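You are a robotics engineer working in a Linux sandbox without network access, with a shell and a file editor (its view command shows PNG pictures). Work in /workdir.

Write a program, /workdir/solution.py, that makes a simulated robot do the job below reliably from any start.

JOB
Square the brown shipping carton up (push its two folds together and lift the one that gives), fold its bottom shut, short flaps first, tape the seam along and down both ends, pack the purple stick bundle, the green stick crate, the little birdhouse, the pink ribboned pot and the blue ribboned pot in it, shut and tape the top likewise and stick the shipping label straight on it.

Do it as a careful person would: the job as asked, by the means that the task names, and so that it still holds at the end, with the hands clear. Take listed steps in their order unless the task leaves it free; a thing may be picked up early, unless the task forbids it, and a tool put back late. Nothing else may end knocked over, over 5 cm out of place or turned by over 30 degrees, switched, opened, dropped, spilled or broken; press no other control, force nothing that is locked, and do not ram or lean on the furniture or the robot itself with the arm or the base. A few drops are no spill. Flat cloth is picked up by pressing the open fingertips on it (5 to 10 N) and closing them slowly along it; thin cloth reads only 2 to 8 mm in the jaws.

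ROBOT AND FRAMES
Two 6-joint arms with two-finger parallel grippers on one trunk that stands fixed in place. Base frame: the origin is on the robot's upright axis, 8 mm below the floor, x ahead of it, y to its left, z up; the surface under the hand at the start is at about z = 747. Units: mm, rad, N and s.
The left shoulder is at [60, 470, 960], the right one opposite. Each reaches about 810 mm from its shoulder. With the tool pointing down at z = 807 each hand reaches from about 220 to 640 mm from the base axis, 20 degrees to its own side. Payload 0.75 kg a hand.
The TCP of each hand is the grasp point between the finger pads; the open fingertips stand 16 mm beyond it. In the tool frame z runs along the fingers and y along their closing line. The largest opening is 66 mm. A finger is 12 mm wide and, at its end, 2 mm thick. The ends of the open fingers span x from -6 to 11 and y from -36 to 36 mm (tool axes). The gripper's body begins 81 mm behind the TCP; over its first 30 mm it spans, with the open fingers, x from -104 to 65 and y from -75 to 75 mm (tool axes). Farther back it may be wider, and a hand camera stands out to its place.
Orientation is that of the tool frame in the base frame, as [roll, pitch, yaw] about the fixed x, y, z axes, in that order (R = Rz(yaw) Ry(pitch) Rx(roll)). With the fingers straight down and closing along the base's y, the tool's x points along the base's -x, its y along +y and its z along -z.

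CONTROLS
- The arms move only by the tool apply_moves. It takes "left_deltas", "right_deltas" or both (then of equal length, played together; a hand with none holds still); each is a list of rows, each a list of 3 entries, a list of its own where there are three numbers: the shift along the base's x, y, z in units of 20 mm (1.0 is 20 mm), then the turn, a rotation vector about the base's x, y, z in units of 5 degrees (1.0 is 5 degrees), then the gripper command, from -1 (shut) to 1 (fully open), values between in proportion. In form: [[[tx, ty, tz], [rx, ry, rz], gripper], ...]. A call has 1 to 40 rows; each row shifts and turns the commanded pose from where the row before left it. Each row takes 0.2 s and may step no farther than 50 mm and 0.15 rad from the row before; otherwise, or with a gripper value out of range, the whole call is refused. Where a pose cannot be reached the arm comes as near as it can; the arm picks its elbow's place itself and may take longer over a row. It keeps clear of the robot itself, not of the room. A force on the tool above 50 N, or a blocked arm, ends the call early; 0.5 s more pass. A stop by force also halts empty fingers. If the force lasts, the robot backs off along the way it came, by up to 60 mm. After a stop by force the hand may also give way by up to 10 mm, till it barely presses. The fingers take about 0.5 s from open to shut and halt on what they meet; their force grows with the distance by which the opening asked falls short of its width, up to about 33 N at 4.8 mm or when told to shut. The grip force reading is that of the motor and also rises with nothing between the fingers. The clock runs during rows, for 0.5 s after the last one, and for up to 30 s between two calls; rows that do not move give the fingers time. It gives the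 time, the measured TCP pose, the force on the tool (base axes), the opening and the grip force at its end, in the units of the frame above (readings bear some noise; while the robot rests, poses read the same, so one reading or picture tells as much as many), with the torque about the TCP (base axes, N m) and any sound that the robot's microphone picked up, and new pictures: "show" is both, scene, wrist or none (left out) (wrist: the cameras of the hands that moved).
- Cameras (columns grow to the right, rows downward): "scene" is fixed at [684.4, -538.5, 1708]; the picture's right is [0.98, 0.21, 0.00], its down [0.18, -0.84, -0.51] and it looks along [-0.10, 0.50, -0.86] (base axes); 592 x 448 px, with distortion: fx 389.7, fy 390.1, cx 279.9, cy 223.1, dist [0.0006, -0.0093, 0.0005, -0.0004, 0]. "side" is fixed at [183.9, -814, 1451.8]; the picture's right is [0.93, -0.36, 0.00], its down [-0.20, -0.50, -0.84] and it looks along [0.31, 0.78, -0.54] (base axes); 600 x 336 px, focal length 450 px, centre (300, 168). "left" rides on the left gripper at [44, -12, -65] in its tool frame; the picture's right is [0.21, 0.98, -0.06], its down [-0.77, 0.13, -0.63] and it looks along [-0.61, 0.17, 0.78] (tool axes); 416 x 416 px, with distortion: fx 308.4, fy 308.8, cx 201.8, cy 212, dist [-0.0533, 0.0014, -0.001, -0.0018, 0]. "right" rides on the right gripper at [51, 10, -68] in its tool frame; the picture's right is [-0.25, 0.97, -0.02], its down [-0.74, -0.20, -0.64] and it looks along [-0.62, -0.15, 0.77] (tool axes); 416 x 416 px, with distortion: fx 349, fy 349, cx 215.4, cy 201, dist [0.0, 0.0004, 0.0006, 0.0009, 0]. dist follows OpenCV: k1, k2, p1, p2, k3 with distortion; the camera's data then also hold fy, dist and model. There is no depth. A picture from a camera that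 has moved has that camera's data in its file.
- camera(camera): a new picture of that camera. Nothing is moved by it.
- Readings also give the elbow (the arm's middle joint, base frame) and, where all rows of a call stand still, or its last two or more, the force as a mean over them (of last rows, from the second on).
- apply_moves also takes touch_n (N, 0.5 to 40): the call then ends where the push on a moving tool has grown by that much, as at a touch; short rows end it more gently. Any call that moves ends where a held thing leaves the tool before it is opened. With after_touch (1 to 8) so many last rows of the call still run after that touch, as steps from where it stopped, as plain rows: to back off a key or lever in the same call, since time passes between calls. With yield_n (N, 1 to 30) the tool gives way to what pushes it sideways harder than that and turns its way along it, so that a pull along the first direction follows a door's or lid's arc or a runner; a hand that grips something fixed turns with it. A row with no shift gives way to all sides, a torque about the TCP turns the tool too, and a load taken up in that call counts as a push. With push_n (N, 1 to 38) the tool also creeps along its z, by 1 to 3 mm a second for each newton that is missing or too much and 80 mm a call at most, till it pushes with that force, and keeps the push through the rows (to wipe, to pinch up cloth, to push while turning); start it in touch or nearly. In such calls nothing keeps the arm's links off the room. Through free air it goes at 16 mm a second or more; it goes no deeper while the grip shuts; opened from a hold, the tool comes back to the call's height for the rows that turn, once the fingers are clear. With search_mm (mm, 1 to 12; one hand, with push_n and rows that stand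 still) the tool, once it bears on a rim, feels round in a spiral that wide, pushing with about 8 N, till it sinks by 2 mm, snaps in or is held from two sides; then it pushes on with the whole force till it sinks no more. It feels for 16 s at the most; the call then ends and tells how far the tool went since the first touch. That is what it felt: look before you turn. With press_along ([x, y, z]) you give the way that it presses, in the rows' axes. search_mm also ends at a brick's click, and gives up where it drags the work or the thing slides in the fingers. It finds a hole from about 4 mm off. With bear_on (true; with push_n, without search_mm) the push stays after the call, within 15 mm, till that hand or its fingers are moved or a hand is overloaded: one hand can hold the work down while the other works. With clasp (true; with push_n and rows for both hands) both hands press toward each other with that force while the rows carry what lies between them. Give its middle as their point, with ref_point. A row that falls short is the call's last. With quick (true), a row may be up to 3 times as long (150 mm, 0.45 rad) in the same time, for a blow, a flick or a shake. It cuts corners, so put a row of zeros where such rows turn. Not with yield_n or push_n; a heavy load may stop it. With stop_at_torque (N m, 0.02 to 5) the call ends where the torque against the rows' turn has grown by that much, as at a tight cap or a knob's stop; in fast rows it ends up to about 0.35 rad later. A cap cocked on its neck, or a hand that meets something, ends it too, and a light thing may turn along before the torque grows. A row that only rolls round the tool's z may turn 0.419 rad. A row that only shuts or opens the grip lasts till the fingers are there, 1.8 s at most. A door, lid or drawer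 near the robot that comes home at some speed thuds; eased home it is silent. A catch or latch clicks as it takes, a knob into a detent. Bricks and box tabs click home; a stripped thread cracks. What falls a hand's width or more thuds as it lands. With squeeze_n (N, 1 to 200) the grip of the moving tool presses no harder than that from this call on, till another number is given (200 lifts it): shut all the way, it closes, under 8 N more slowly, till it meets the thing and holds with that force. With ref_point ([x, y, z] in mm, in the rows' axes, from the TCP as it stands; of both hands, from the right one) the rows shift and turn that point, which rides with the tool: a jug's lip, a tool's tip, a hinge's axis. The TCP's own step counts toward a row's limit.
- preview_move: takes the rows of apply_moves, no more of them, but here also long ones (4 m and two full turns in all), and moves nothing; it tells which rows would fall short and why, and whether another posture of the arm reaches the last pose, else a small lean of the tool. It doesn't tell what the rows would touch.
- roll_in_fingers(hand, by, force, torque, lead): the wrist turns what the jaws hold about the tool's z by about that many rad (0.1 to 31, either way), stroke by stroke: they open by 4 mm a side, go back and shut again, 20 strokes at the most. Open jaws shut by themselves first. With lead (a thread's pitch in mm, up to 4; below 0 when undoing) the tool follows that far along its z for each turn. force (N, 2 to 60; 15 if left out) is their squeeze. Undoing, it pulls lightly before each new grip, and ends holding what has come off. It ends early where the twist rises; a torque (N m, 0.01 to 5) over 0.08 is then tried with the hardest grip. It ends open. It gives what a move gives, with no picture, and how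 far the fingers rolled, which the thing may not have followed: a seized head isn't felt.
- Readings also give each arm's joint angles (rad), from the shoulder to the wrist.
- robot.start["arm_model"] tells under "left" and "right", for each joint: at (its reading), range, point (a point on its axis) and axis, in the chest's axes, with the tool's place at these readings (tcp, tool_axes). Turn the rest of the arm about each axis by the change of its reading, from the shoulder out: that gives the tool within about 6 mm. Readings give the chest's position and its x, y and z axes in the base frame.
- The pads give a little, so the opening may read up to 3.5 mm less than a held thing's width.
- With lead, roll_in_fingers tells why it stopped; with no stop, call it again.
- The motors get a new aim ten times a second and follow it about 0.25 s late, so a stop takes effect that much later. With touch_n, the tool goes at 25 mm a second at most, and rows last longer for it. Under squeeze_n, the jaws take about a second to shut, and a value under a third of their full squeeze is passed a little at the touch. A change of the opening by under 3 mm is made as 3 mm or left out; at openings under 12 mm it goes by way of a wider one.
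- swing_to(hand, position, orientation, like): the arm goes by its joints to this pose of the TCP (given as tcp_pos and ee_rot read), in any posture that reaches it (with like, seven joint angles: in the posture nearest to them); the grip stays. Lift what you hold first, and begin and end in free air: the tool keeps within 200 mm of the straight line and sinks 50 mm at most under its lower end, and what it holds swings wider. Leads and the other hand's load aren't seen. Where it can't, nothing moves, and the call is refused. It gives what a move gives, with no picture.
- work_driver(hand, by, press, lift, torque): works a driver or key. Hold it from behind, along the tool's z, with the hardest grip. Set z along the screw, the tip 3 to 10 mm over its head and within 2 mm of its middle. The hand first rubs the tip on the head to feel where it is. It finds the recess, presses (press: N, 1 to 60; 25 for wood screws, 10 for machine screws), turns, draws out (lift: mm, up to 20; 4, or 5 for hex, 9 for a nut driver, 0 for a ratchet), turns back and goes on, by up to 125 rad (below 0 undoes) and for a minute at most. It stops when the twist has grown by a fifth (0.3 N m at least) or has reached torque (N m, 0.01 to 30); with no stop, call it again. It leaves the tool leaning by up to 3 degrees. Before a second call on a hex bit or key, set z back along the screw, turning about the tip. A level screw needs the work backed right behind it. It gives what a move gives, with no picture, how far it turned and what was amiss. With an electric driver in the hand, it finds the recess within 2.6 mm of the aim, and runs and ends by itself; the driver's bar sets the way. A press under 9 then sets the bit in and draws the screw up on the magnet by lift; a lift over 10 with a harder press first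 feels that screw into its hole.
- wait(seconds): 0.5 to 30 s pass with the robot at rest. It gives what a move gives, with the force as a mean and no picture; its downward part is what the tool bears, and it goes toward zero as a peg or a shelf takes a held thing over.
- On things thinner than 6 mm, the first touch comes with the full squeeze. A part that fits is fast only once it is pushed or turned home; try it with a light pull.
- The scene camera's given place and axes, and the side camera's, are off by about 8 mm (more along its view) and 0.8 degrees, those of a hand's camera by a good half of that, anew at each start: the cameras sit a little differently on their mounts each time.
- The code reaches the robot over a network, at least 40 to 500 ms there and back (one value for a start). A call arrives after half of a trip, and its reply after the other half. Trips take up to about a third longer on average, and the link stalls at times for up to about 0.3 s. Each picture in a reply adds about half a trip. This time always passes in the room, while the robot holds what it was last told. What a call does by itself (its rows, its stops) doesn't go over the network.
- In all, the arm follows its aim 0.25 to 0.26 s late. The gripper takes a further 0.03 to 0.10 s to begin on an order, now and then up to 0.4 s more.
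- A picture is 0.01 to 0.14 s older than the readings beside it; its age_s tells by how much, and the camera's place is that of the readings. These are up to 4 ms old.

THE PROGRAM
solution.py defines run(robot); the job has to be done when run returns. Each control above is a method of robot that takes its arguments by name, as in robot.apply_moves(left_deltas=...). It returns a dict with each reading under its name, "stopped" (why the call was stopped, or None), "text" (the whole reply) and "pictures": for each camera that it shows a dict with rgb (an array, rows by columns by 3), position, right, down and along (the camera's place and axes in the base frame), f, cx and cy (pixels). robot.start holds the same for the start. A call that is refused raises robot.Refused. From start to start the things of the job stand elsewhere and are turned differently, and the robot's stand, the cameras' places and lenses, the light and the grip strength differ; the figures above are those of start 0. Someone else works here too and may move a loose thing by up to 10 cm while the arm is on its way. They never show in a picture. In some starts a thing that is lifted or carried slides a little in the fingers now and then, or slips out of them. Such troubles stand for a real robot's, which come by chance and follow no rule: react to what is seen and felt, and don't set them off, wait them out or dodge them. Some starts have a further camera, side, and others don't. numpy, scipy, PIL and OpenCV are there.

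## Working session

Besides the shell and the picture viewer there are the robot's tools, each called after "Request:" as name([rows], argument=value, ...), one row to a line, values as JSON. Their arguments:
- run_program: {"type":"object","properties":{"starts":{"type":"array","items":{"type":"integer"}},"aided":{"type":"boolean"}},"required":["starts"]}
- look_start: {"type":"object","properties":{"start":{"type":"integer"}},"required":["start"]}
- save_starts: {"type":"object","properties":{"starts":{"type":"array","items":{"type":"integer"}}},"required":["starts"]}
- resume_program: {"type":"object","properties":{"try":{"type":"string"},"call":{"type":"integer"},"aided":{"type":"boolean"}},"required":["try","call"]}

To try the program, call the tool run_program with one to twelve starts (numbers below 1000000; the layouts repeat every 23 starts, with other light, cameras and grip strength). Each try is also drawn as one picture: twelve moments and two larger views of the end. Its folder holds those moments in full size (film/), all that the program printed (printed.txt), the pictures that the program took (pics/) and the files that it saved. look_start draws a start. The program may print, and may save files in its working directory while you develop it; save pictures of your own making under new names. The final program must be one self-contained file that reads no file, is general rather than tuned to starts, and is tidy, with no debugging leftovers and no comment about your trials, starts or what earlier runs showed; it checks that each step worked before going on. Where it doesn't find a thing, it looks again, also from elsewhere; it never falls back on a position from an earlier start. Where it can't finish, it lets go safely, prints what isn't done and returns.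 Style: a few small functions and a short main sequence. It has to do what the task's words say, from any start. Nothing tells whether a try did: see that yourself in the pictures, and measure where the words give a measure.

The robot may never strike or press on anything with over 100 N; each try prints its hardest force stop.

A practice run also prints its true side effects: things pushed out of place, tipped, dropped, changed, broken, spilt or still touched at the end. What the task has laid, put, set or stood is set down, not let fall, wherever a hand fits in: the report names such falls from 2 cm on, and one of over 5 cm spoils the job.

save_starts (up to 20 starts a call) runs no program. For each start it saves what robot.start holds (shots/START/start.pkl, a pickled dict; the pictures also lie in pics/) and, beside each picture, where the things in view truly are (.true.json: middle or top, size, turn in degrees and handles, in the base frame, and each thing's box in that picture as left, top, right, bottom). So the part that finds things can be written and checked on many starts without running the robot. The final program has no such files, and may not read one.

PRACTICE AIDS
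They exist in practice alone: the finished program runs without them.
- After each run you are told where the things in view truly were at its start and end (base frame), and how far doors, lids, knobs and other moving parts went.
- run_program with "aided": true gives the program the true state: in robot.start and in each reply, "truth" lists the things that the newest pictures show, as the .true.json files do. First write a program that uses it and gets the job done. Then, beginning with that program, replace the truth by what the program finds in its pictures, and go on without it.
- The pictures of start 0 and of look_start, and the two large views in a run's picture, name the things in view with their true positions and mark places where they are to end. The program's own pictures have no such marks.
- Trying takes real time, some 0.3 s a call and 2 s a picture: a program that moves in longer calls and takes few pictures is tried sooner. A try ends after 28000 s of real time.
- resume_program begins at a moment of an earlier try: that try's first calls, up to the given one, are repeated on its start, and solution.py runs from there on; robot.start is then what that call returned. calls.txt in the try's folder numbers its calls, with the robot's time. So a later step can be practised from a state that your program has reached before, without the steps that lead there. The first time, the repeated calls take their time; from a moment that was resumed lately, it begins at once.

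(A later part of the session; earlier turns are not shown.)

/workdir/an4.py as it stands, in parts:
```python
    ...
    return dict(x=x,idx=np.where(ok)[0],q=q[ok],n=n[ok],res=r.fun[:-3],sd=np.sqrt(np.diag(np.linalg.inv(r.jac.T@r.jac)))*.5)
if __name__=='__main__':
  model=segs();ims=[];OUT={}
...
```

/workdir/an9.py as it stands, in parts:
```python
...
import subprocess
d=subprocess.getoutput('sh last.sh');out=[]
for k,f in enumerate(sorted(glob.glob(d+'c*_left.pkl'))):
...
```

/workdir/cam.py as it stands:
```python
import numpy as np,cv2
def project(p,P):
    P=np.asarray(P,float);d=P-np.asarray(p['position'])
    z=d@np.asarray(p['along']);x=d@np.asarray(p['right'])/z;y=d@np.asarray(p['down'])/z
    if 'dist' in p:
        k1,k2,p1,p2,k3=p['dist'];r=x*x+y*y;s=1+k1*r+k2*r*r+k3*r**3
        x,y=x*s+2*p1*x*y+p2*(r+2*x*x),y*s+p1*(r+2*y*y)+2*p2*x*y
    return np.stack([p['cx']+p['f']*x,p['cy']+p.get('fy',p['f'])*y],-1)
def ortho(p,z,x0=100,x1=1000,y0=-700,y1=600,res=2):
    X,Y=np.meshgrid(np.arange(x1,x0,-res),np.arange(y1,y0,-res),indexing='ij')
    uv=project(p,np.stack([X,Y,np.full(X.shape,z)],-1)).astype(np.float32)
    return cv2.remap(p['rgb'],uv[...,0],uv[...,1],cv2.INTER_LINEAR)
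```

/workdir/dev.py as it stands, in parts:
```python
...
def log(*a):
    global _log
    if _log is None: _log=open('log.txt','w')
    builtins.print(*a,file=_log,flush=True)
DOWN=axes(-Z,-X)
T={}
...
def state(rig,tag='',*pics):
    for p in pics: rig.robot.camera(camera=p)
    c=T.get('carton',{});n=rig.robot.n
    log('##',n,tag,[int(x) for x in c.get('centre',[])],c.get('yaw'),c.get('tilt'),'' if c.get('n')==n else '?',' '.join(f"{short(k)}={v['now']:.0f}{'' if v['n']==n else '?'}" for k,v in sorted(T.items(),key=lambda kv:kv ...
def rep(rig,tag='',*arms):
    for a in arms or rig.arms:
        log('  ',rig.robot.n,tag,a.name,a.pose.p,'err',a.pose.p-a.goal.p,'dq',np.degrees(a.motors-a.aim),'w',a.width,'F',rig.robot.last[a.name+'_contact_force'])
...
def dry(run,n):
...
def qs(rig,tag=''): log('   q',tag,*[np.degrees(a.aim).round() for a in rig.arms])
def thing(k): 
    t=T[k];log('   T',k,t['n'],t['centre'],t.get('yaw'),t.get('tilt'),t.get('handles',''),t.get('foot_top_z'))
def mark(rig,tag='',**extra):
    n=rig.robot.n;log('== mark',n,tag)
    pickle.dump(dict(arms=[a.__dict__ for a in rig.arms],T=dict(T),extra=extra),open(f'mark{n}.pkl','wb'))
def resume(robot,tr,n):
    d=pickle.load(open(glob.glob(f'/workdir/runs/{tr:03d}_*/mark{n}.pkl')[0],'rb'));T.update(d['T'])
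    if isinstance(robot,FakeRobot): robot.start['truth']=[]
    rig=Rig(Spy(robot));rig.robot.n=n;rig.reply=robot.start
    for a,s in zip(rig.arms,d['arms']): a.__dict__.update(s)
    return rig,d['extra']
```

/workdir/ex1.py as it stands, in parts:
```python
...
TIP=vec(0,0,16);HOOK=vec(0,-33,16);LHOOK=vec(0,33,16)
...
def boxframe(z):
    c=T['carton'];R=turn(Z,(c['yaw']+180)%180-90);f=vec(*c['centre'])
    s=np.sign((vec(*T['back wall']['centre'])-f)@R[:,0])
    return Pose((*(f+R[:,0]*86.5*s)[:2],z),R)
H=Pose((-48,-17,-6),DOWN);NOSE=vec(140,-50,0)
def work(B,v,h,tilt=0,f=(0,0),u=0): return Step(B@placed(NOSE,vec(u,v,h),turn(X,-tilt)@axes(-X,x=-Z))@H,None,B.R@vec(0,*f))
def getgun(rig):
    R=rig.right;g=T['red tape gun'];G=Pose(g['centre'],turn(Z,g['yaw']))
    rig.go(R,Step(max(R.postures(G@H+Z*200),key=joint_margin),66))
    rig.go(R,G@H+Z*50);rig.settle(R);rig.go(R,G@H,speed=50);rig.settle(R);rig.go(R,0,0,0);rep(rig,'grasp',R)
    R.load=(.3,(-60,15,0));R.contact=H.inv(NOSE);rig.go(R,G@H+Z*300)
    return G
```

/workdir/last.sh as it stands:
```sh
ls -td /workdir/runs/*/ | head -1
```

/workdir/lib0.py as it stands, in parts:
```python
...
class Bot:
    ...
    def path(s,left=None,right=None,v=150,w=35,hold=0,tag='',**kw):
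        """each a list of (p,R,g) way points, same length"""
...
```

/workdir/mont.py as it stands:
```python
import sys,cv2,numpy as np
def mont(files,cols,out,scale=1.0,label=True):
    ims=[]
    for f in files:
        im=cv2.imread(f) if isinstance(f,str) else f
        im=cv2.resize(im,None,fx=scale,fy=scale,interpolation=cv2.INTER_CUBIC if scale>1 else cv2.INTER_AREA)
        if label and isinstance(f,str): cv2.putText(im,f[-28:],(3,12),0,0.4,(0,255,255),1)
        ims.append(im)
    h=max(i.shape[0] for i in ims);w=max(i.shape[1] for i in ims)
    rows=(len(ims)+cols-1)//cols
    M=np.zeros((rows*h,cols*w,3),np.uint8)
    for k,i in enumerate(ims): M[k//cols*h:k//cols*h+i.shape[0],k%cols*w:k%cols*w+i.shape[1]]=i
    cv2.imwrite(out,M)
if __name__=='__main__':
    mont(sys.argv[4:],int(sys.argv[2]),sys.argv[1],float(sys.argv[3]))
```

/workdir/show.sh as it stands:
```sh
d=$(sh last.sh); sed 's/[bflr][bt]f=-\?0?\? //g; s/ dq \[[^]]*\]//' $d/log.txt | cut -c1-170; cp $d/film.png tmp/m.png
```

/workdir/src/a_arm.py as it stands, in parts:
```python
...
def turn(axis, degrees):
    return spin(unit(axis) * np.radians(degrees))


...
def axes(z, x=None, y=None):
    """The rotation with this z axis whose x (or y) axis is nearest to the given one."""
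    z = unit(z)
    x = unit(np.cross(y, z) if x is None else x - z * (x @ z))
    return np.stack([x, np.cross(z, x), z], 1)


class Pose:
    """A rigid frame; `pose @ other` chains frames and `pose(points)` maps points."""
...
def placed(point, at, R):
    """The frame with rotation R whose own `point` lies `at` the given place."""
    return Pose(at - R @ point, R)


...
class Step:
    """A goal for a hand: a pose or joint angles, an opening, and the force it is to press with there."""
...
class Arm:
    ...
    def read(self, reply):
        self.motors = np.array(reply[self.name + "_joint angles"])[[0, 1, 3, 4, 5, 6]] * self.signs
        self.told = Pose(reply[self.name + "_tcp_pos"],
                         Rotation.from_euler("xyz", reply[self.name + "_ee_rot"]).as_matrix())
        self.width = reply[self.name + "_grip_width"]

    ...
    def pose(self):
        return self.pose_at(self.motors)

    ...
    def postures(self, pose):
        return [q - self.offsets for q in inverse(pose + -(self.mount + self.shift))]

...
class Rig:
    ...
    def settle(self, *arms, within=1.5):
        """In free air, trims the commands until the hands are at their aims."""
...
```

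```bash
cd /workdir && sh show.sh | head -24
```

```text
   198 grasp right [ 378.  -359.8  758.5] err [ 0.  -0.8  0.5] w 23.1 F [7.1, 2.5, -1.2]
## 201 gun [359, 43, 872] -113.0 90  bbf=88 fbf=90 lbf=90 rbf=90 btf=1? ftf=-1? bw=92 lw=88 rw=88
[[ 71.9  14.1 110.2 -86.3  93.2 -56.9]
 [ 71.9  14.1 110.2  93.7 -95.4 123.1]]
   q  [ -39.   33.   73.  -37.   63. -103.] [ 72.   9. 105. -87.  94. -68.]
== mark 206 ready
   207 -135 -45 right [ 378.1 -147.5 1069.9] err [-0.4  0.3  2.9] w 22.4 F [-7.4, -16.9, -3.2]
## 209  [364, 47, 872] -112.0 90  bbf=88 fbf=90 lbf=90 rbf=90 btf=1? ftf=-1? bw=92 lw=88 rw=88
   210 -135 -25 right [ 378.4 -146.9 1087.8] err [-0.1  0.9  0.8] w 22.4 F [-1.7, -0.9, -12.6]
## 212  [364, 47, 872] -112.0 90  bbf=88 fbf=90 lbf=90 rbf=90 btf=1? ftf=-1? bw=92 lw=88 rw=88
   213 -135 0 right [ 378.6 -146.3 1115.8] err [0.1 1.5 3.8] w 22.4 F [-0.5, 1.5, -11.9]
## 215  [364, 47, 872] -112.0 90  bbf=88 fbf=90 lbf=90 rbf=90 btf=1? ftf=-1? bw=92 lw=88 rw=88
   216 -131 9 right [ 379.7 -142.9 1124.5] err [-0.3  1.2  3.5] w 22.4 F [-0.5, -5.3, -8.3]
## 218  [364, 47, 872] -112.0 90  bbf=88 fbf=90 lbf=90 rbf=90 btf=1? ftf=-1? bw=92 lw=88 rw=88
   219 -122 13 right [ 384.1 -134.8 1117.4] err [ 0.5  1.  -7.6] w 22.4 F [-5.9, -14.5, -6.0]
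## 221  [364, 47, 872] -112.0 90  bbf=88 fbf=90 lbf=90 rbf=90 btf=1? ftf=-1? bw=92 lw=88 rw=88
   222 -80 13 right [ 401.8  -99.6 1112.3] err [  1.8  -2.4 -12.7] w 23.8 F [-8.3, -20.4, -3.4]
## 224  [366, 48, 872] -111.0 90  bbf=88 fbf=90 lbf=90 rbf=90 btf=1? ftf=-1? bw=92 lw=88 rw=88
   225 -30 13 right [ 423.5  -55.9 1108.5] err [  4.   -4.7 -16.5] w 26.7 F [-10.9, -26.3, -4.3]
## 227  [370, 50, 872] -110.0 90  bbf=88 fbf=90 lbf=90 rbf=90 btf=1? ftf=-1? bw=92 lw=88 rw=88
## 228  [370, 50, 872] -110.0 90  bbf=88 fbf=90 lbf=90 rbf=90 btf=1? ftf=-1? bw=92 lw=88 rw=88
   q  [ -39.   33.   73.  -37.   63. -103.] [ 71.  37.  61. -89.  93. -84.]
['carton', 'purple stick bundle', 'inside', 'green stick crate', 'little birdhouse', 'pink ribboned pot', 'blue ribboned pot', 'shipping label', 'back wall', 'back bottom
clock: 237.9
```

View /workdir/tmp/m.png

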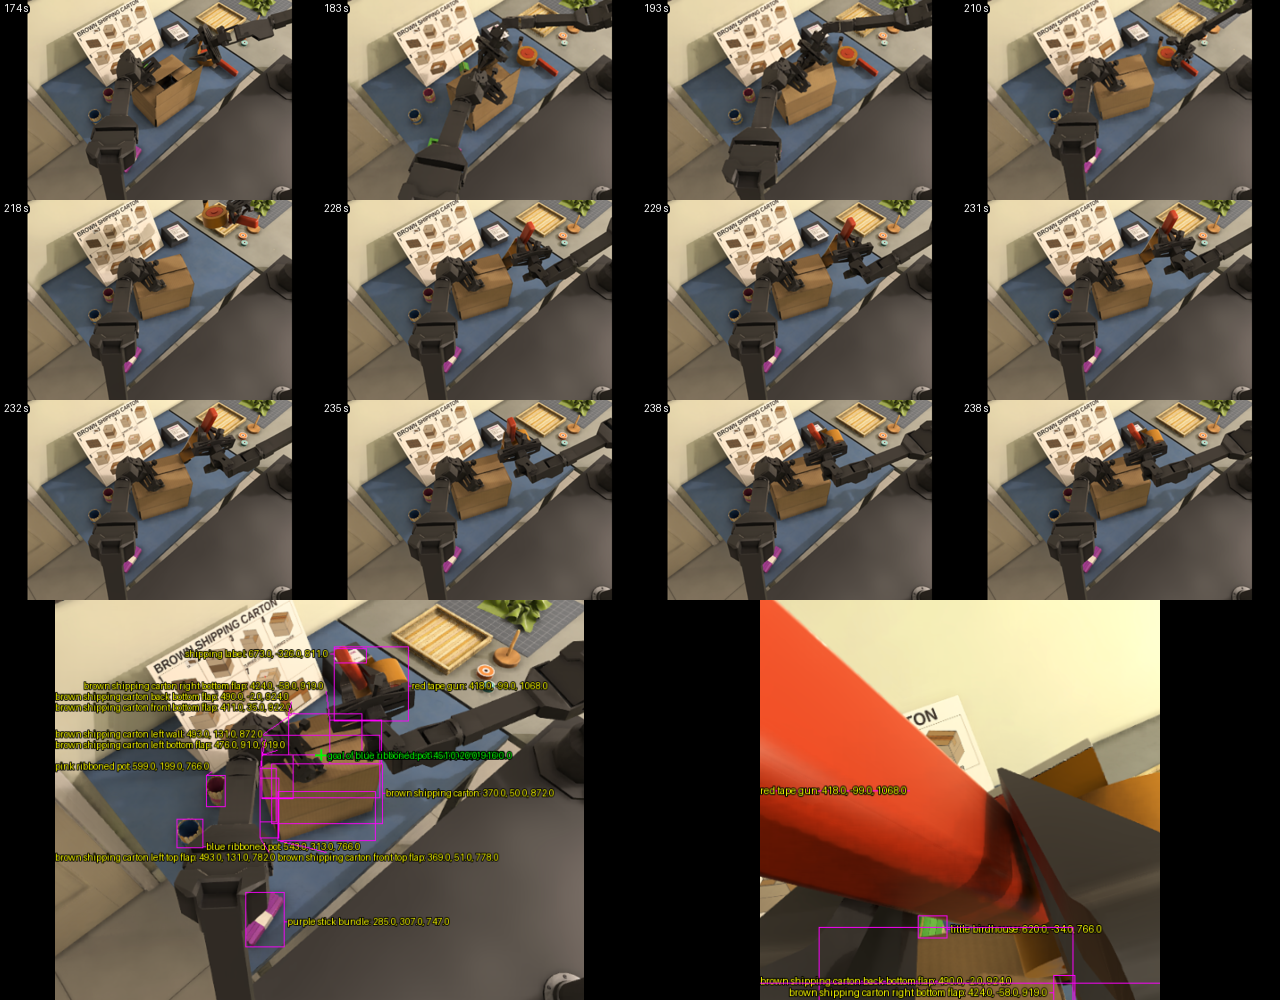

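```bash
cd /workdir && cat > zoom.py <<'E'
"""zoom.py cam radius x y z [calls...]: crops of the newest try about a point"""
import sys,glob,pickle,subprocess,os,numpy as np,cv2
from cam import project
d=os.environ.get('D') or subprocess.getoutput('sh last.sh');cam=sys.argv[1];r=float(sys.argv[2]);P=np.array(sys.argv[3:6],float);out=[]
for c in cam.split(','):
  for f in sorted(glob.glob(d+f'/c*_{c}.pkl'),key=lambda f:int(f.split('/c')[-1].split('_')[0])):
    n=f.split('/c')[-1].split('_')[0]
    if sys.argv[6:] and str(int(n)) not in sys.argv[6:]: continue
    p=pickle.load(open(f,'rb'))['pic'];u,v=project(p,P);s=200/(r*p['f']/np.linalg.norm(P-p['position']))
    im=cv2.warpAffine(p['rgb'][...,::-1],np.array([[s,0,200-s*u],[0,s,200-s*v]]),(400,400),flags=cv2.INTER_CUBIC);cv2.putText(im,n,(3,14),0,.5,(0,255,255));out.append(im)
k=min(4,len(out));out+=[out[0]*0]*(-len(out)%k)
cv2.imwrite('tmp/m.png',np.vstack([np.hstack(out[i:i+k]) for i in range(0,len(out),k)]))
E
python3 zoom.py side,scene 170 400 -100 960 208 214 223 226 209 215 224 227
```

```text
(no output)
```

View /workdir/tmp/m.png

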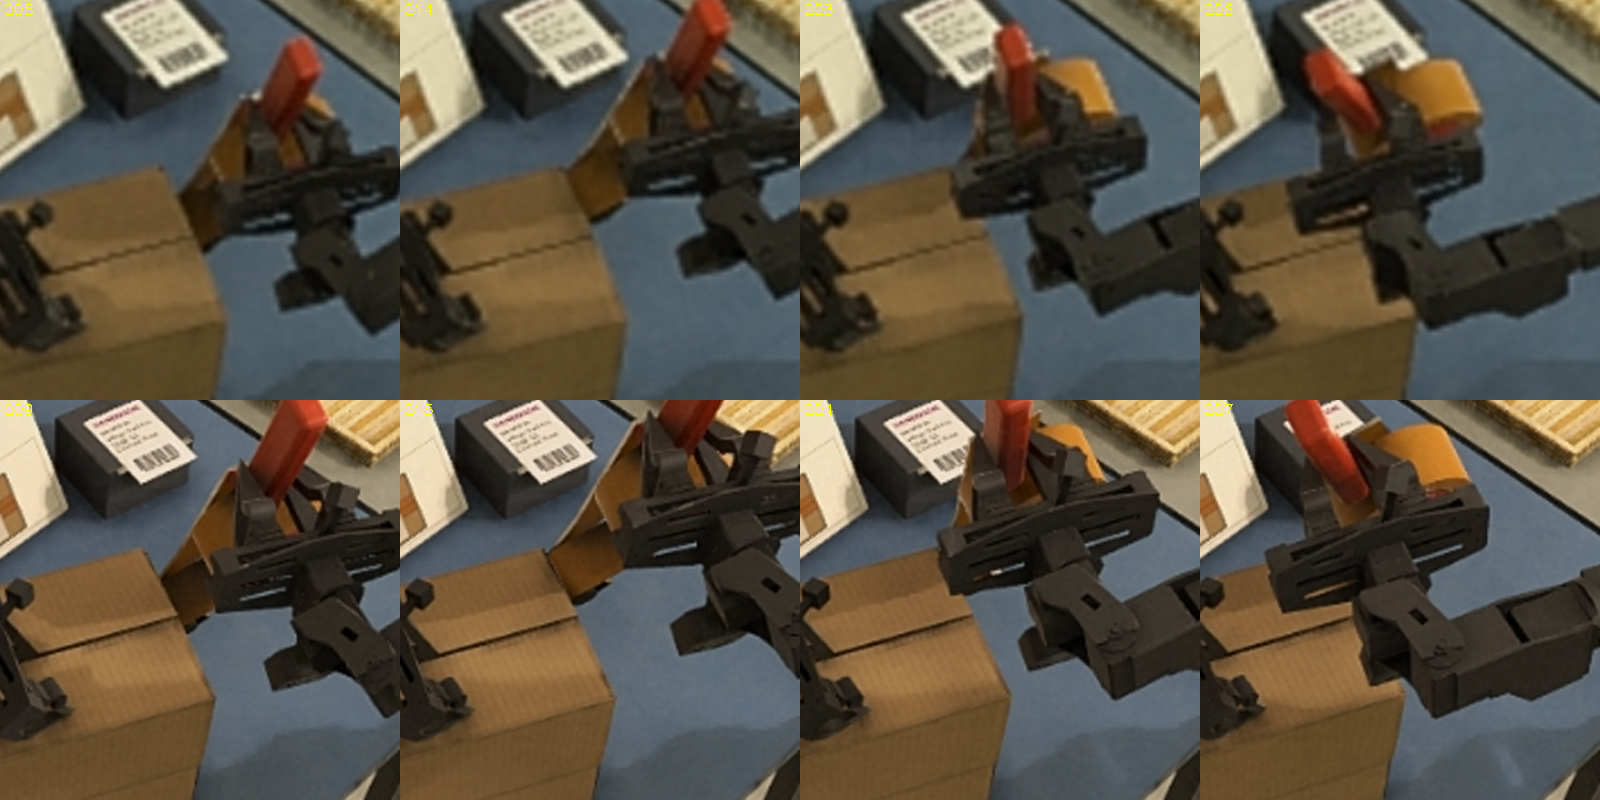

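```bash
cd /workdir && cat > solution.py <<'E'
import sys; sys.path.insert(0,'/workdir')
from ex1 import *
def run(robot):
    rig,e=resume(robot,33,206);L,R=rig.arms;G=e['G'];B=boxframe(735+189)
    rig.go(R,work(B,-150,-45,-55));rig.settle(R)
    for v,h,t,f in((-135,-45,-55,(7,0)),(-135,-25,-55,(7,0)),(-135,0,-55,(6,0)),(-131,12,-30,(3,-3)),(-120,18,-5,(0,0)),(-110,13,0,(0,-8)),(-80,13,0,(0,-10)),(-30,13,0,(0,-10)),(-30,40,0,(0,0)),(-30,80,0,(0,0))):
        rig.go(R,work(B,v,h,t,f),speed=30);rep(rig,f'{v} {h}',R);state(rig,'','side','scene','right');thing('red tape gun');mark(rig,G=G)
    state(rig,'','left');qs(rig);log(list(T)[19:]);log(rig.reply['text'])
if __name__=='__main__': dry(run,19)
E
python3 solution.py | grep ' q '
```

```text
   q  [ -39.   33.   73.  -37.   63. -103.] [ 71.  36.  48. -90.  93. -97.]
```

Request:
resume_program(try="033_start19", call=206, aided=true)

```text
start 19: the program ran to its end; ended at 254 s after 43 calls; force stops 0; side effects: pc carton front bottom is still touched; pc gun is still touched; pc carton back bottom is still touched; picture: runs/034_start19/film.png
truly, at the start (base frame, mm): brown shipping carton middle [426.0, 81.0, 737.0], turned -95.0 degrees; purple stick bundle middle [285.0, 307.0, 747.0], turned -72.0 degrees; brown shipping carton inside top [381.0, 85.0, 824.0], turned -95.0 degrees; green stick crate middle [371.0, 316.0, 751.0], turned -141.0 degrees; little birdhouse middle [620.0, -34.0, 766.0], turned -118.0 degrees; pink ribboned pot middle [599.0, 199.0, 766.0], turned 133.0 degrees; blue ribboned pot middle [535.0, 296.0, 766.0], turned -168.0 degrees; shipping label middle [673.0, -326.0, 811.0], turned -99.0 degrees; brown shipping carton back wall middle [411.0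, -88.0, 747.0], turned to 178.0 degrees (shut 90.0, open 0.0); brown shipping carton back bottom flap middle [318.0, -80.0, 747.0], turned to 0.0 degrees (shut 90.0, open 0.0); brown shipping carton back top flap middle [505.0, -96.0, 747.0], turned to 0.0 degrees (shut 90.0, open 0.0); red tape gun middle [426.0, -342.0, 764.0], turned 0.0 degrees; brown shipping carton front bottom flap middle [332.0, 89.0, 737.0], turned to 0.0 degrees (shut 90.0, open 0.0); brown shipping carton front top flap middle [519.0, 74.0, 737.0], turned to 0.0 degrees (shut 90.0, open 0.0); brown shipping carton left wall middle [428.0, 116.0, 744.0], turned to 2.0 degrees (shut 90.0, open 0.0); brown shipping carton left bottom flap middle [339.0, 124.0, 744.0], turned to 0.0 degrees (shut 90.0, open 0.0)
truly, at the end (base frame, mm): brown shipping carton middle [371.0, 50.0, 872.0], turned -110.0 degrees; purple stick bundle middle [285.0, 307.0, 747.0], turned -72.0 degrees; brown shipping carton inside top [452.0, 20.0, 916.0], turned -110.0 degrees; green stick crate middle [371.0, 316.0, 751.0], turned -141.0 degrees; little birdhouse middle [620.0, -34.0, 766.0], turned -118.0 degrees; pink ribboned pot middle [599.0, 199.0, 766.0], turned 133.0 degrees; blue ribboned pot middle [543.0, 313.0, 766.0], turned -175.0 degrees; brown shipping carton front bottom flap middle [411.0, 35.0, 922.0], turned to 90.3 degrees (shut 90.0, open 0.0); brown shipping carton left bottom flap middle [477.0, 91.0, 919.0], turned to 90.0 degrees (shut 90.0, open 0.0); brown shipping carton back bottom flap middle [490.0, -1.0, 924.0], turned to 87.6 degrees (shut 90.0, open 0.0); red tape gun middle [423.0, -76.0, 1136.0], turned -28.0 degrees; brown shipping carton right bottom flap middle [425.0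, -57.0, 919.0], turned to 90.0 degrees (shut 90.0, open 0.0); brown shipping carton left wall middle [493.0, 131.0, 872.0], turned to 87.7 degrees (shut 90.0, open 0.0); brown shipping carton front top flap middle [369.0, 51.0, 778.0], turned to -1.6 degrees (shut 90.0, open 0.0); brown shipping carton left top flap middle [493.0, 131.0, 782.0], turned to 0.0 degrees (shut 90.0, open 0.0); brown shipping carton back top flap middle [530.0, -16.0, 778.0], turned to 1.8 degrees (shut 90.0, open 0.0)
truly, parts that move: brown shipping carton back wall turns from 90 (shut) to 0 (open) degrees: 178 at the start, 92.3 to 178 on the way, 92.3 at the end; brown shipping carton back bottom flap turns from 90 (shut) to 0 (open) degrees: 0 at the start, 0 to 87.6 on the way, 87.6 at the end; brown shipping carton back top flap turns from 90 (shut) to 0 (open) degrees: 0 at the start, 0 to 1.8 on the way, 1.8 at the end; brown shipping carton front bottom flap turns from 90 (shut) to 0 (open) degrees: 0 at the start, 0 to 90.3 on the way, 90.3 at the end; brown shipping carton front top flap turns from 90 (shut) to 0 (open) degrees: 0 at the start, -1.6 to 0 on the way, -1.6 at the end; brown shipping carton left wall turns from 90 (shut) to 0 (open) degrees: 2 at the start, 2 to 87.7 on the way, 87.7 at the end; brown shipping carton left bottom flap turns from 90 (shut) to 0 (open) degrees: 0 at the start, 0 to 90 on the way, 90 at the end; brown shipping carton right bottom flap turns from 90 (shut) to 0 (open) degrees: 90 at the start, 90 to 90 on the way, 90 at the end
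```

```bash
cd /workdir && sh show.sh | grep -v 'mark\|^left\|^right\|^chest' | cut -c1-100; python3 mont.py tmp/m2.png 5 .75 $(sh last.sh)pics/*_right.png; python3 zoom.py scene 170 400 -100 960 210 218 226 230 234 238 242 246; python3 -c "
import cv2,numpy as np
a=cv2.imread('tmp/m.png');b=cv2.imread('tmp/m2.png');cv2.imwrite('tmp/m.png',np.vstack([a,cv2.resize(b,(1600,640))]))"
```

```text
   209 -135 -45 right [ 323.5 -274.6  959.5] err [-0.3  2.  -0.3] w 22.4 F [-6.7, -14.5, 2.3]
## 212  [366, 48, 872] -112.0 90  bbf=88 fbf=90 lbf=90 rbf=90 btf=1? ftf=-2 bw=92 lw=88 rw=88
   T red tape gun 212 [346.0, -249.0, 916.0] 47.0 104 [[295.0, -297.0, 980.0]] [775.0, 1056.0]
   213 -135 -25 right [ 323.6 -272.8  979.6] err [-0.3  3.8 -0.2] w 22.4 F [-1.0, -3.0, -14.4]
## 216  [366, 48, 872] -112.0 90  bbf=88 fbf=90 lbf=90 rbf=90 btf=1? ftf=-2 bw=92 lw=88 rw=88
   T red tape gun 216 [346.0, -249.0, 935.0] 47.0 104 [[295.0, -297.0, 1000.0]] [795.0, 1076.0]
   217 -135 0 right [ 323.7 -272.5 1007.3] err [-0.1  4.1  2.5] w 22.4 F [0.9, -1.8, -14.1]
## 220  [366, 48, 872] -112.0 90  bbf=88 fbf=90 lbf=90 rbf=90 btf=1? ftf=-2 bw=92? lw=88 rw=88
   T red tape gun 220 [347.0, -248.0, 963.0] 47.0 104 [[295.0, -296.0, 1027.0]] [823.0, 1103.0]
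   221 -131 12 right [ 344.4 -224.8 1081.2] err [-0.6  1.8 -1.1] w 22.4 F [-0.6, 0.4, -12.0]
## 224  [366, 48, 872] -112.0 90  bbf=88 fbf=90 lbf=90 rbf=90 btf=1? ftf=-2 bw=92? lw=88 rw=88
   T red tape gun 224 [359.0, -223.0, 1027.0] 35.0 108 [[321.0, -237.0, 1113.0]] [862.0, 1193.0]
   225 -120 18 right [ 377.8 -148.6 1126.7] err [-0.2  0.4  0.3] w 22.4 F [-5.3, -13.5, -5.5]
## 228  [366, 48, 872] -112.0 90  bbf=88 fbf=90 lbf=90 rbf=90 btf=1? ftf=-2 bw=92? lw=88 rw=88
   T red tape gun 228 [383.0, -168.0, 1074.0] -9.0 107 [[360.0, -147.0, 1164.0]] [917.0, 1232.0]
   229 -110 13 right [ 389.7 -125.4 1119. ] err [ 1.4 -0.6 -6. ] w 22.4 F [-6.1, -17.6, -1.9]
## 232  [366, 48, 872] -112.0 90  bbf=88 fbf=90 lbf=90 rbf=90 btf=1? ftf=-2 bw=92? lw=88 rw=88
   T red tape gun 232 [391.0, -151.0, 1069.0] -37.0 106 [[374.0, -118.0, 1157.0]] [908.0, 1230.0]
   233 -80 13 right [ 401.3  -98.3 1112.2] err [  1.3  -1.2 -12.8] w 23.8 F [-7.4, -20.5, -2.9]
## 236  [367, 48, 872] -111.0 90  bbf=88 fbf=90 lbf=90 rbf=90 btf=1? ftf=-2 bw=92? lw=88 rw=88
   T red tape gun 236 [402.0, -133.0, 1066.0] -56.0 109 [[387.0, -86.0, 1148.0]] [901.0, 1231.0]
   237 -30 13 right [ 424.6  -56.1 1107.6] err [  5.1  -4.9 -17.4] w 26.7 F [-9.8, -28.2, -5.0]
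## 240  [370, 50, 872] -110.0 90  bbf=88 fbf=90 lbf=90 rbf=90 btf=1? ftf=-2 bw=92? lw=88 rw=88?
   T red tape gun 240 [419.0, -99.0, 1067.0] -76.0 108 [[413.0, -36.0, 1138.0]] [901.0, 1233.0]
   241 -30 40 right [ 421.3  -51.9 1149. ] err [ 1.8 -0.8 -3. ] w 22.1 F [0.7, 4.1, -10.7]
## 244  [371, 50, 872] -110.0 90  bbf=88 fbf=90 lbf=90 rbf=90 btf=1? ftf=-2 bw=92? lw=88 rw=88?
   T red tape gun 244 [422.0, -76.0, 1093.0] -30.0 105 [[407.0, -47.0, 1182.0]] [934.0, 1251.0]
   245 -30 80 right [ 421.3  -52.2 1192.6] err [ 1.7 -1.1  0.6] w 22.1 F [-7.1, -15.7, -10.7]
## 248  [371, 50, 872] -110.0 90  bbf=88 fbf=90 lbf=90 rbf=90 btf=2 ftf=-2 bw=92? lw=88 rw=88?
   T red tape gun 248 [423.0, -76.0, 1136.0] -28.0 105 [[407.0, -48.0, 1226.0]] [978.0, 1295.0]
## 249  [371, 50, 872] -110.0 90  bbf=88 fbf=90 lbf=90 rbf=90 btf=2 ftf=-2 bw=92? lw=88 rw=88?
   q  [ -39.   33.   73.  -37.   63. -103.] [ 71.  36.  48. -90.  93. -97.]
['right top flap']
clock: 253.1Traceback (most recent call last):
  File "/workdir/zoom.py", line 11, in <module>
    k=min(4,len(out));out+=[out[0]*0]*(-len(out)%k)
                            ~~~^^^
IndexError: list index out of range
Traceback (most recent call last):
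  File "<string>", line 3, in <module>
    a=cv2.imread('tmp/m.png');b=cv2.imread('tmp/m2.png');cv2.imwrite('tmp/m.png',np.vstack([a,cv2.resize(b,(1600,640))]))
                                                                                 ~~~~~~~~~^^^^^^^^^^^^^^^^^^^^^^^^^^^^^^
ValueError: all the input array dimensions except for the concatenation axis must match exactly, but along dimension 1, the array at index 0 has size 1280 and the array at index 1 has size 1600
```

View /workdir/tmp/m.png

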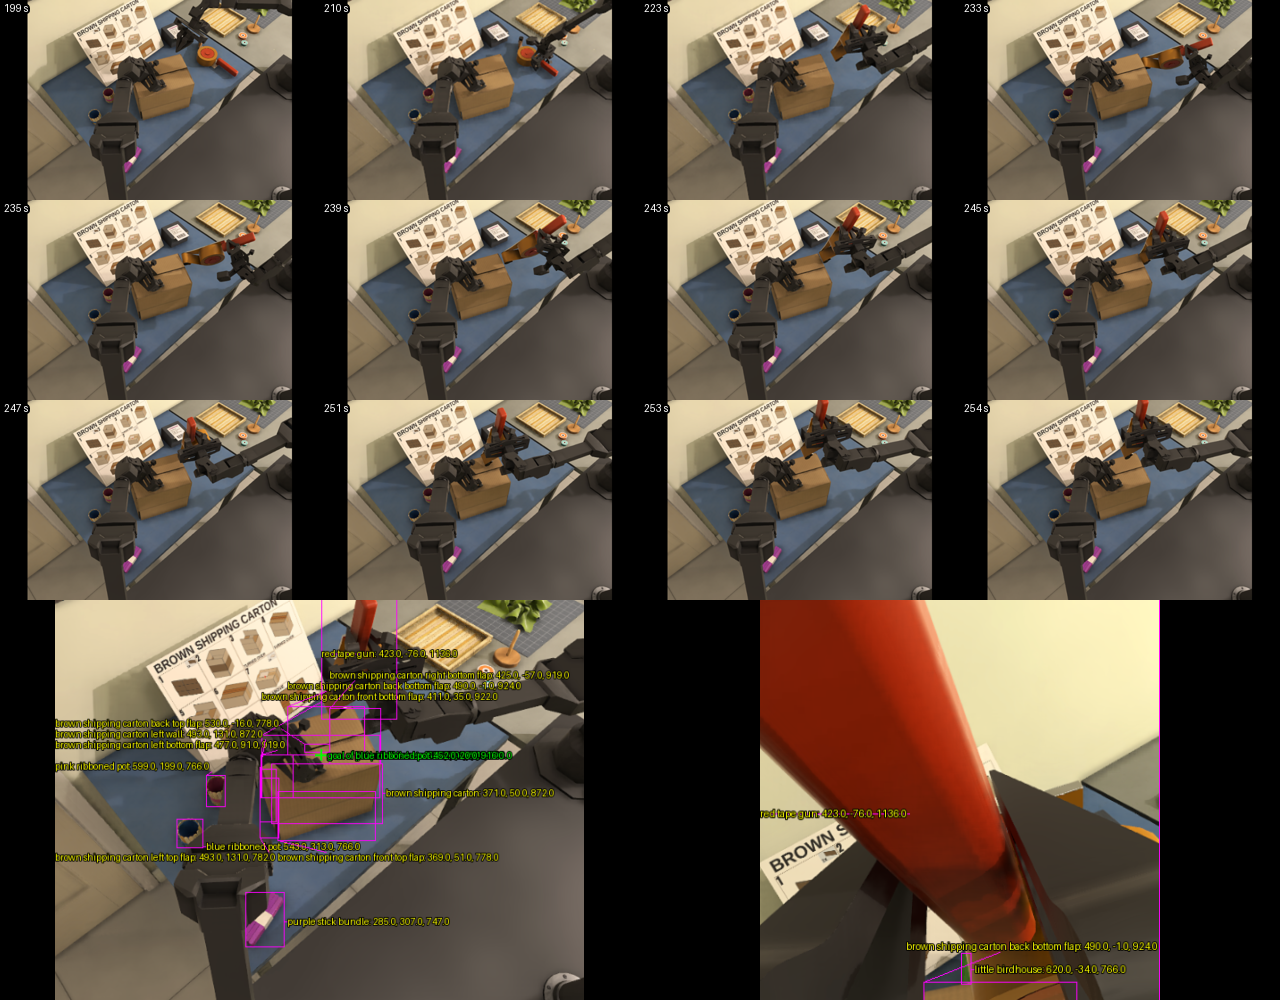

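```bash
cd /workdir && python3 - <<'E'
s=open('ex1.py').read()
s=s[:s.index("H=Pose((-48")]+'''NOSE=vec(140,-50,0)
def grasp(dip): return placed(TIP,vec(-37,-17,-8),turn(Y,dip-90)@DOWN)
def work(H,B,v,h,tilt=0,f=(0,0),u=0): return Step(B@placed(NOSE,vec(u,v,h),turn(X,-tilt)@axes(-X,x=-Z))@H,None,B.R@vec(0,*f))
def truedip(rig):
    g=T['red tape gun'];P=rig.right.pose.inv
    r=least_squares(lambda p:np.r_[((Pose(p[2:])@grasp(p[0]).inv@Pose((-37,-17,0),turn(Z,p[1]))@Pose((37,17,0)))([[0,0,0],[-93,-17,0]])-P([g['centre'],g['handles'][0]])).ravel(),p[2:]*.02],[50,0,0,0,0]);log('   dip,roll,shift',r.x,g['n'])
    return r.x[0]
def getgun(rig,dip=50):
    R=rig.right;g=T['red tape gun'];G=Pose(g['centre'],turn(Z,g['yaw']));H=grasp(dip)
    rig.go(R,Step(max(R.postures(G@H+Z*200),key=joint_margin),50))
    rig.go(R,G@H+Z*50);rig.settle(R);rig.go(R,G@H,speed=50);rig.settle(R);rig.go(R,0,0,0);rep(rig,'grasp',R);state(rig,'grasp','right');truedip(rig);qs(rig)
    R.load=(.3,H.inv((10,0,0)));R.contact=H.inv(NOSE);rig.go(R,G@H+Z*250);qs(rig);state(rig,'lifted','right');truedip(rig)
    return G
'''
open('ex1.py','w').write(s)
E
cat > solution.py <<'E'
import sys; sys.path.insert(0,'/workdir')
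from ex1 import *
def run(robot):
    rig,e=resume(robot,32,186);L,R=rig.arms
    G=getgun(rig);B=boxframe(735+189);H=grasp(45)
    w=work(H,B,-175,-45,-30);log(np.degrees(R.postures(w.to)))
    rig.go(R,max(R.postures(w.to+Z*60),key=joint_margin));qs(rig)
    rig.go(R,w);state(rig,'','side','scene','right');d=truedip(rig)
    if not isinstance(robot,FakeRobot): H=grasp(d)
    rig.go(R,work(H,B,-150,-45,-30));rig.settle(R);mark(rig,'ready',G=G,H=H)
    for v,h,t,f in((-135,-45,-30,(7,0)),(-135,-25,-30,(7,0)),(-135,0,-30,(6,0)),(-131,14,-30,(3,-3)),(-115,24,-20,(0,0)),(-105,13,-10,(0,-8)),(-70,13,-10,(0,-10)),(-30,13,-10,(0,-10)),(-40,50,-20,(0,0))):
        rig.go(R,work(H,B,v,h,t,f),speed=30);rep(rig,f'{v} {h}',R);state(rig,'','scene','right');truedip(rig);mark(rig,G=G,H=H)
    state(rig,'','left');qs(rig);log(list(T)[19:])
if __name__=='__main__': dry(run,19)
E
python3 solution.py | grep ' q '
```

```text
   q  [ -39.   33.   73.  -37.   63. -103.] [  30.   21.  149. -141.   30.  169.]
   q  [ -39.   33.   73.  -37.   63. -103.] [ 30. -25. 132. -29.  40.  46.]
   q  [ -39.   33.   73.  -37.   63. -103.] [ 63. -26. 125. -51.  59. -64.]
   q  [ -39.   33.   73.  -37.   63. -103.] [ 65.   9.  77. -45.  77. -82.]
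```

Request:
resume_program(try="032_start19", call=186, aided=true)

```text
start 19: the program crashed; ended at 237 s after 36 calls; force stops 1, the hardest at 50 N; side effects: pc carton front bottom is still touched; pc carton back bottom is still touched; picture: runs/035_start19/film.png
truly, at the start (base frame, mm): brown shipping carton middle [426.0, 81.0, 737.0], turned -95.0 degrees; purple stick bundle middle [285.0, 307.0, 747.0], turned -72.0 degrees; brown shipping carton inside top [381.0, 85.0, 824.0], turned -95.0 degrees; green stick crate middle [371.0, 316.0, 751.0], turned -141.0 degrees; little birdhouse middle [620.0, -34.0, 766.0], turned -118.0 degrees; pink ribboned pot middle [599.0, 199.0, 766.0], turned 133.0 degrees; blue ribboned pot middle [535.0, 296.0, 766.0], turned -168.0 degrees; shipping label middle [673.0, -326.0, 811.0], turned -99.0 degrees; brown shipping carton back wall middle [411.0, -88.0, 747.0], turned to 178.0 degrees (shut 90.0, open 0.0); brown shipping carton back bottom flap middle [318.0, -80.0, 747.0], turned to 0.0 degrees (shut 90.0, open 0.0); brown shipping carton back top flap middle [505.0, -96.0, 747.0], turned to 0.0 degrees (shut 90.0, open 0.0); red tape gun middle [426.0, -342.0, 764.0], turned 0.0 degrees; brown shipping carton front bottom flap middle [332.0, 89.0, 737.0], turned to 0.0 degrees (shut 90.0, open 0.0); brown shipping carton front top flap middle [519.0, 74.0, 737.0], turned to 0.0 degrees (shut 90.0, open 0.0); brown shipping carton left wall middle [428.0, 116.0, 744.0], turned to 2.0 degrees (shut 90.0, open 0.0); brown shipping carton left bottom flap middle [339.0, 124.0, 744.0], turned to 0.0 degrees (shut 90.0, open 0.0)
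truly, at the end (base frame, mm): brown shipping carton middle [360.0, 43.0, 872.0], turned -113.0 degrees; purple stick bundle middle [285.0, 307.0, 747.0], turned -72.0 degrees; brown shipping carton inside top [440.0, 9.0, 916.0], turned -113.0 degrees; green stick crate middle [371.0, 316.0, 751.0], turned -141.0 degrees; pink ribboned pot middle [599.0, 199.0, 766.0], turned 133.0 degrees; blue ribboned pot middle [543.0, 313.0, 766.0], turned -175.0 degrees; shipping label middle [673.0, -326.0, 811.0], turned -99.0 degrees; brown shipping carton front bottom flap middle [400.0, 26.0, 923.0], turned to 90.0 degrees (shut 90.0, open 0.0); brown shipping carton left bottom flap middle [467.0, 80.0, 919.0], turned to 89.7 degrees (shut 90.0, open 0.0); brown shipping carton back bottom flap middle [478.0, -13.0, 925.0], turned to 87.1 degrees (shut 90.0, open 0.0); brown shipping carton right bottom flap middle [410.0, -67.0, 919.0], turned to 89.7 degrees (shut 90.0, open 0.0); brown shipping carton left wall middle [486.0, 119.0, 872.0], turned to 87.7 degrees (shut 90.0, open 0.0); brown shipping carton right wall middle [392.0, -106.0, 872.0], turned to 87.7 degrees (shut 90.0, open 0.0); brown shipping carton front top flap middle [359.0, 43.0, 778.0], turned to -1.1 degrees (shut 90.0, open 0.0); brown shipping carton left top flap middle [486.0, 119.0, 782.0], turned to 0.0 degrees (shut 90.0, open 0.0); brown shipping carton back top flap middle [516.0, -30.0, 778.0], turned to 1.7 degrees (shut 90.0, open 0.0)
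truly, parts that move: brown shipping carton back wall turns from 90 (shut) to 0 (open) degrees: 178 at the start, 92.3 to 178 on the way, 92.3 at the end; brown shipping carton back bottom flap turns from 90 (shut) to 0 (open) degrees: 0 at the start, 0 to 87.6 on the way, 87.1 at the end; brown shipping carton back top flap turns from 90 (shut) to 0 (open) degrees: 0 at the start, 0 to 1.7 on the way, 1.7 at the end; brown shipping carton front bottom flap turns from 90 (shut) to 0 (open) degrees: 0 at the start, 0 to 90.3 on the way, 90 at the end; brown shipping carton front top flap turns from 90 (shut) to 0 (open) degrees: 0 at the start, -1.5 to 0 on the way, -1.1 at the end; brown shipping carton left wall turns from 90 (shut) to 0 (open) degrees: 2 at the start, 2 to 87.7 on the way, 87.7 at the end; brown shipping carton left bottom flap turns from 90 (shut) to 0 (open) degrees: 0 at the start, 0 to 90 on the way, 89.7 at the end; brown shipping carton right bottom flap turns from 90 (shut) to 0 (open) degrees: 90 at the start, 89.7 to 90 on the way, 89.7 at the end
Traceback (most recent call last):
  File "solution.py", line 12, in run
    rig.go(R,work(H,B,v,h,t,f),speed=30);rep(rig,f'{v} {h}',R);state(rig,'','scene','right');truedip(rig);mark(rig,G=G,H=H)
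    ~~~~~~^^^^^^^^^^^^^^^^^^^^^^^^^^^^^^
  File "/workdir/src/a_arm.py", line 275, in go
    return self.move({arm: way}, **pace)
           ~~~~~~~~~^^^^^^^^^^^^^^^^^^^^
  File "/workdir/src/a_arm.py", line 261, in move
    tracks[arm] += arm.leg(tracks[arm][-1], step, max(1, int(np.ceil(seconds / ROW_SECONDS - 0.01))))
                   ~~~~~~~^^^^^^^^^^^^^^^^^^^^^^^^^^^^^^^^^^^^^^^^^^^^^^^^^^^^^^^^^^^^^^^^^^^^^^^^^^^
  File "/workdir/src/a_arm.py", line 198, in leg
    raise Trouble(f"the {self.name} arm cannot reach {np.round(step.to.p)} {np.degrees(q)}")
dev.Trouble: the right arm cannot reach [ 417.  -85. 1119.] [  34.2   45.2   12.    38.2  124.6 -104.5]
```

```bash
cd /workdir && sh show.sh | grep -v 'mark\|^left\|^right\|^chest' | cut -c1-100; d=$(sh last.sh); python3 mont.py tmp/m.png 4 .7 $(ls $d/pics/*_right.png | sed -n '2,5p;9,12p') $(ls $d/pics/*_scene.png | sed -n '3p;9,11p')
```

```text
!! STOP call 190 stopped in row 5 (right hand): the force on the tool passed its limit at 50 N (the 
   191 grasp right [ 392.3 -354.5  798.9] err [ 0.7 -1.7  0.5] w 0.0 F [7.0, 3.1, -4.4]
## 192 grasp [360, 43, 872] -113.0 90  bbf=87 fbf=90 lbf=90 rbf=90 btf=2 ftf=-1 bw=92? lw=88 rw=88?
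   dip,roll,shift [45.4 -7.  22.6  0.2 22.1] 192
   q  [ -39.   33.   73.  -37.   63. -103.] [  31.   16.  149. -139.   31.  164.]
   q  [ -39.   33.   73.  -37.   63. -103.] [ 30. -25. 132. -29.  40.  46.]
## 194 lifted [360, 43, 872] -113.0 90  bbf=87 fbf=90 lbf=90 rbf=90 btf=2 ftf=-1 bw=92? lw=88 rw=88?
   dip,roll,shift [ 50.3  -5.6 147.9   7.7 203.5] 192
[[ 62.7 -22.6 134.7 -57.6  51.9 -51.5]
 [ 62.7 -22.6 134.7 122.4 -54.1 128.5]]
   q  [ -39.   33.   73.  -37.   63. -103.] [ 63. -26. 125. -51.  59. -64.]
## 199  [360, 43, 872] -113.0 90  bbf=87 fbf=90 lbf=90 rbf=90 btf=2? ftf=-1 bw=92 lw=88 rw=88
   dip,roll,shift [-29.3 -33.5 -65.1 157.9 197.7] 192
   202 -135 -45 right [ 356.2 -232.4 1029.9] err [3.2 3.  2. ] w 0.0 F [-10.9, -4.9, -2.4]
## 204  [360, 43, 872] -113.0 90  bbf=87 fbf=90 lbf=90 rbf=90 btf=2 ftf=-1 bw=92? lw=88 rw=88
   dip,roll,shift [-103.9  -36.6  168.9  192.    96.2] 192
   205 -135 -25 right [ 355.2 -233.  1051.5] err [2.2 2.4 3.6] w 0.0 F [0.9, 1.1, -7.7]
## 207  [360, 43, 872] -113.0 90  bbf=87 fbf=90 lbf=90 rbf=90 btf=2 ftf=-1 bw=92? lw=88 rw=88
   dip,roll,shift [  75.9 -163.8  193.1  218.5  126.2] 192
   208 -135 0 right [ 353.9 -233.3 1076.4] err [1.  2.1 3.5] w 0.0 F [1.1, 0.8, -6.9]
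## 210  [360, 43, 872] -113.0 90  bbf=87 fbf=90 lbf=90 rbf=90 btf=2 ftf=-1 bw=92? lw=88 rw=88
   dip,roll,shift [  76.1 -164.4  202.1  231.8  146. ] 192
   211 -131 14 right [ 353.5 -232.1 1088. ] err [-1.  -0.4  1.1] w 0.0 F [-8.8, -3.1, -5.6]
## 213  [360, 43, 872] -113.0 90  bbf=87 fbf=90 lbf=90 rbf=90 btf=2 ftf=-1 bw=92? lw=88 rw=88
   dip,roll,shift [-103.9  -34.7  189.4  223.7  142.7] 192
   214 -115 24 right [ 367.1 -193.  1116.5] err [-4.5 -1.5  0.3] w 0.0 F [-13.7, -7.0, -8.1]
## 216  [360, 43, 872] -113.0 90  bbf=87 fbf=90 lbf=90 rbf=90 btf=2 ftf=-1 bw=92? lw=88 rw=88
   dip,roll,shift [  71.2 -164.3  227.9  246.1  197.7] 192
   217 -105 13 right [ 385.6 -158.2 1110.9] err [-1.9 -4.2 -8.4] w 0.0 F [-17.7, -10.8, -10.1]
## 219  [360, 43, 872] -113.0 90  bbf=87 fbf=90 lbf=90 rbf=90 btf=2 ftf=-1 bw=92? lw=88 rw=88
   dip,roll,shift [  66.5 -162.9  236.2  223.5  227.6] 192
   220 -70 13 right [ 398.9 -126.2 1109.7] err [-2.3 -4.3 -9.6] w 0.0 F [-19.5, -14.1, -12.0]
## 222  [360, 43, 872] -113.0 90  bbf=87 fbf=90 lbf=90 rbf=90 btf=2 ftf=-1 bw=92? lw=88 rw=88
   dip,roll,shift [  66.2 -162.8  235.3  256.3  221.4] 192
```

View /workdir/tmp/m.png

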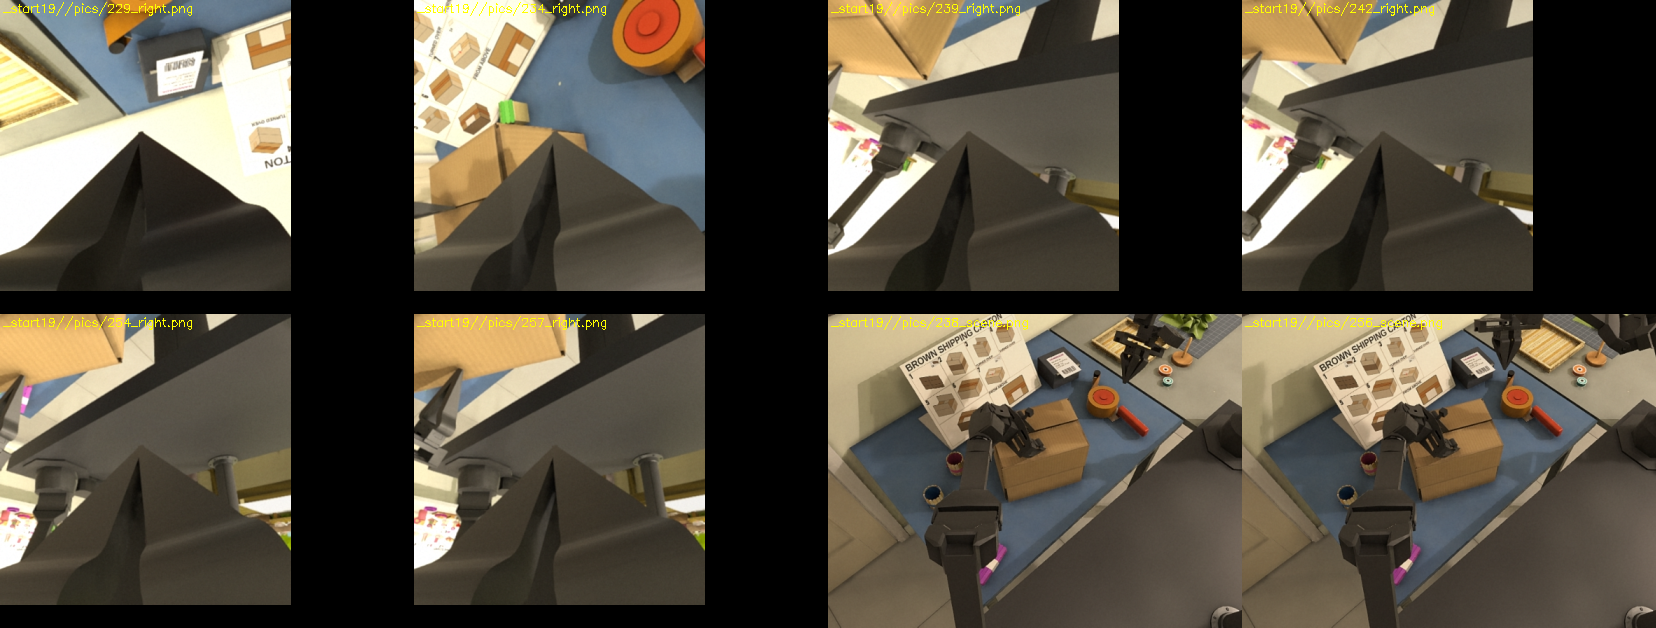

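```bash
cd /workdir && cat > solution.py <<'E'
import sys; sys.path.insert(0,'/workdir')
from ex1 import *
def run(robot):
    rig,e=resume(robot,32,186);L,R=rig.arms
    g=T['red tape gun'];G=Pose(g['centre'],turn(Z,g['yaw']));H=grasp(50)
    rig.go(R,Step(max(R.postures(G@H+Z*200),key=joint_margin),50))
    for z in(50,40,30,20,15,10,5,0):
        s=rig.go(R,G@H+Z*z);rep(rig,z,R);qs(rig);state(rig,'','scene','right')
        if s: break
        mark(rig,G=G)
if __name__=='__main__': dry(run,19)
E
python3 solution.py | grep ' q '
```

```text
   q  [ -39.   33.   73.  -37.   63. -103.] [  30.    8.  150. -122.   22.  148.]
   q  [ -39.   33.   73.  -37.   63. -103.] [  30.   10.  150. -127.   23.  154.]
   q  [ -39.   33.   73.  -37.   63. -103.] [  30.   13.  150. -131.   25.  158.]
   q  [ -39.   33.   73.  -37.   63. -103.] [  30.   16.  150. -135.   27.  163.]
   q  [ -39.   33.   73.  -37.   63. -103.] [  30.   17.  149. -137.   28.  164.]
   q  [ -39.   33.   73.  -37.   63. -103.] [  30.   18.  149. -138.   29.  166.]
   q  [ -39.   33.   73.  -37.   63. -103.] [  30.   20.  149. -139.   30.  168.]
   q  [ -39.   33.   73.  -37.   63. -103.] [  30.   21.  149. -141.   30.  169.]
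```

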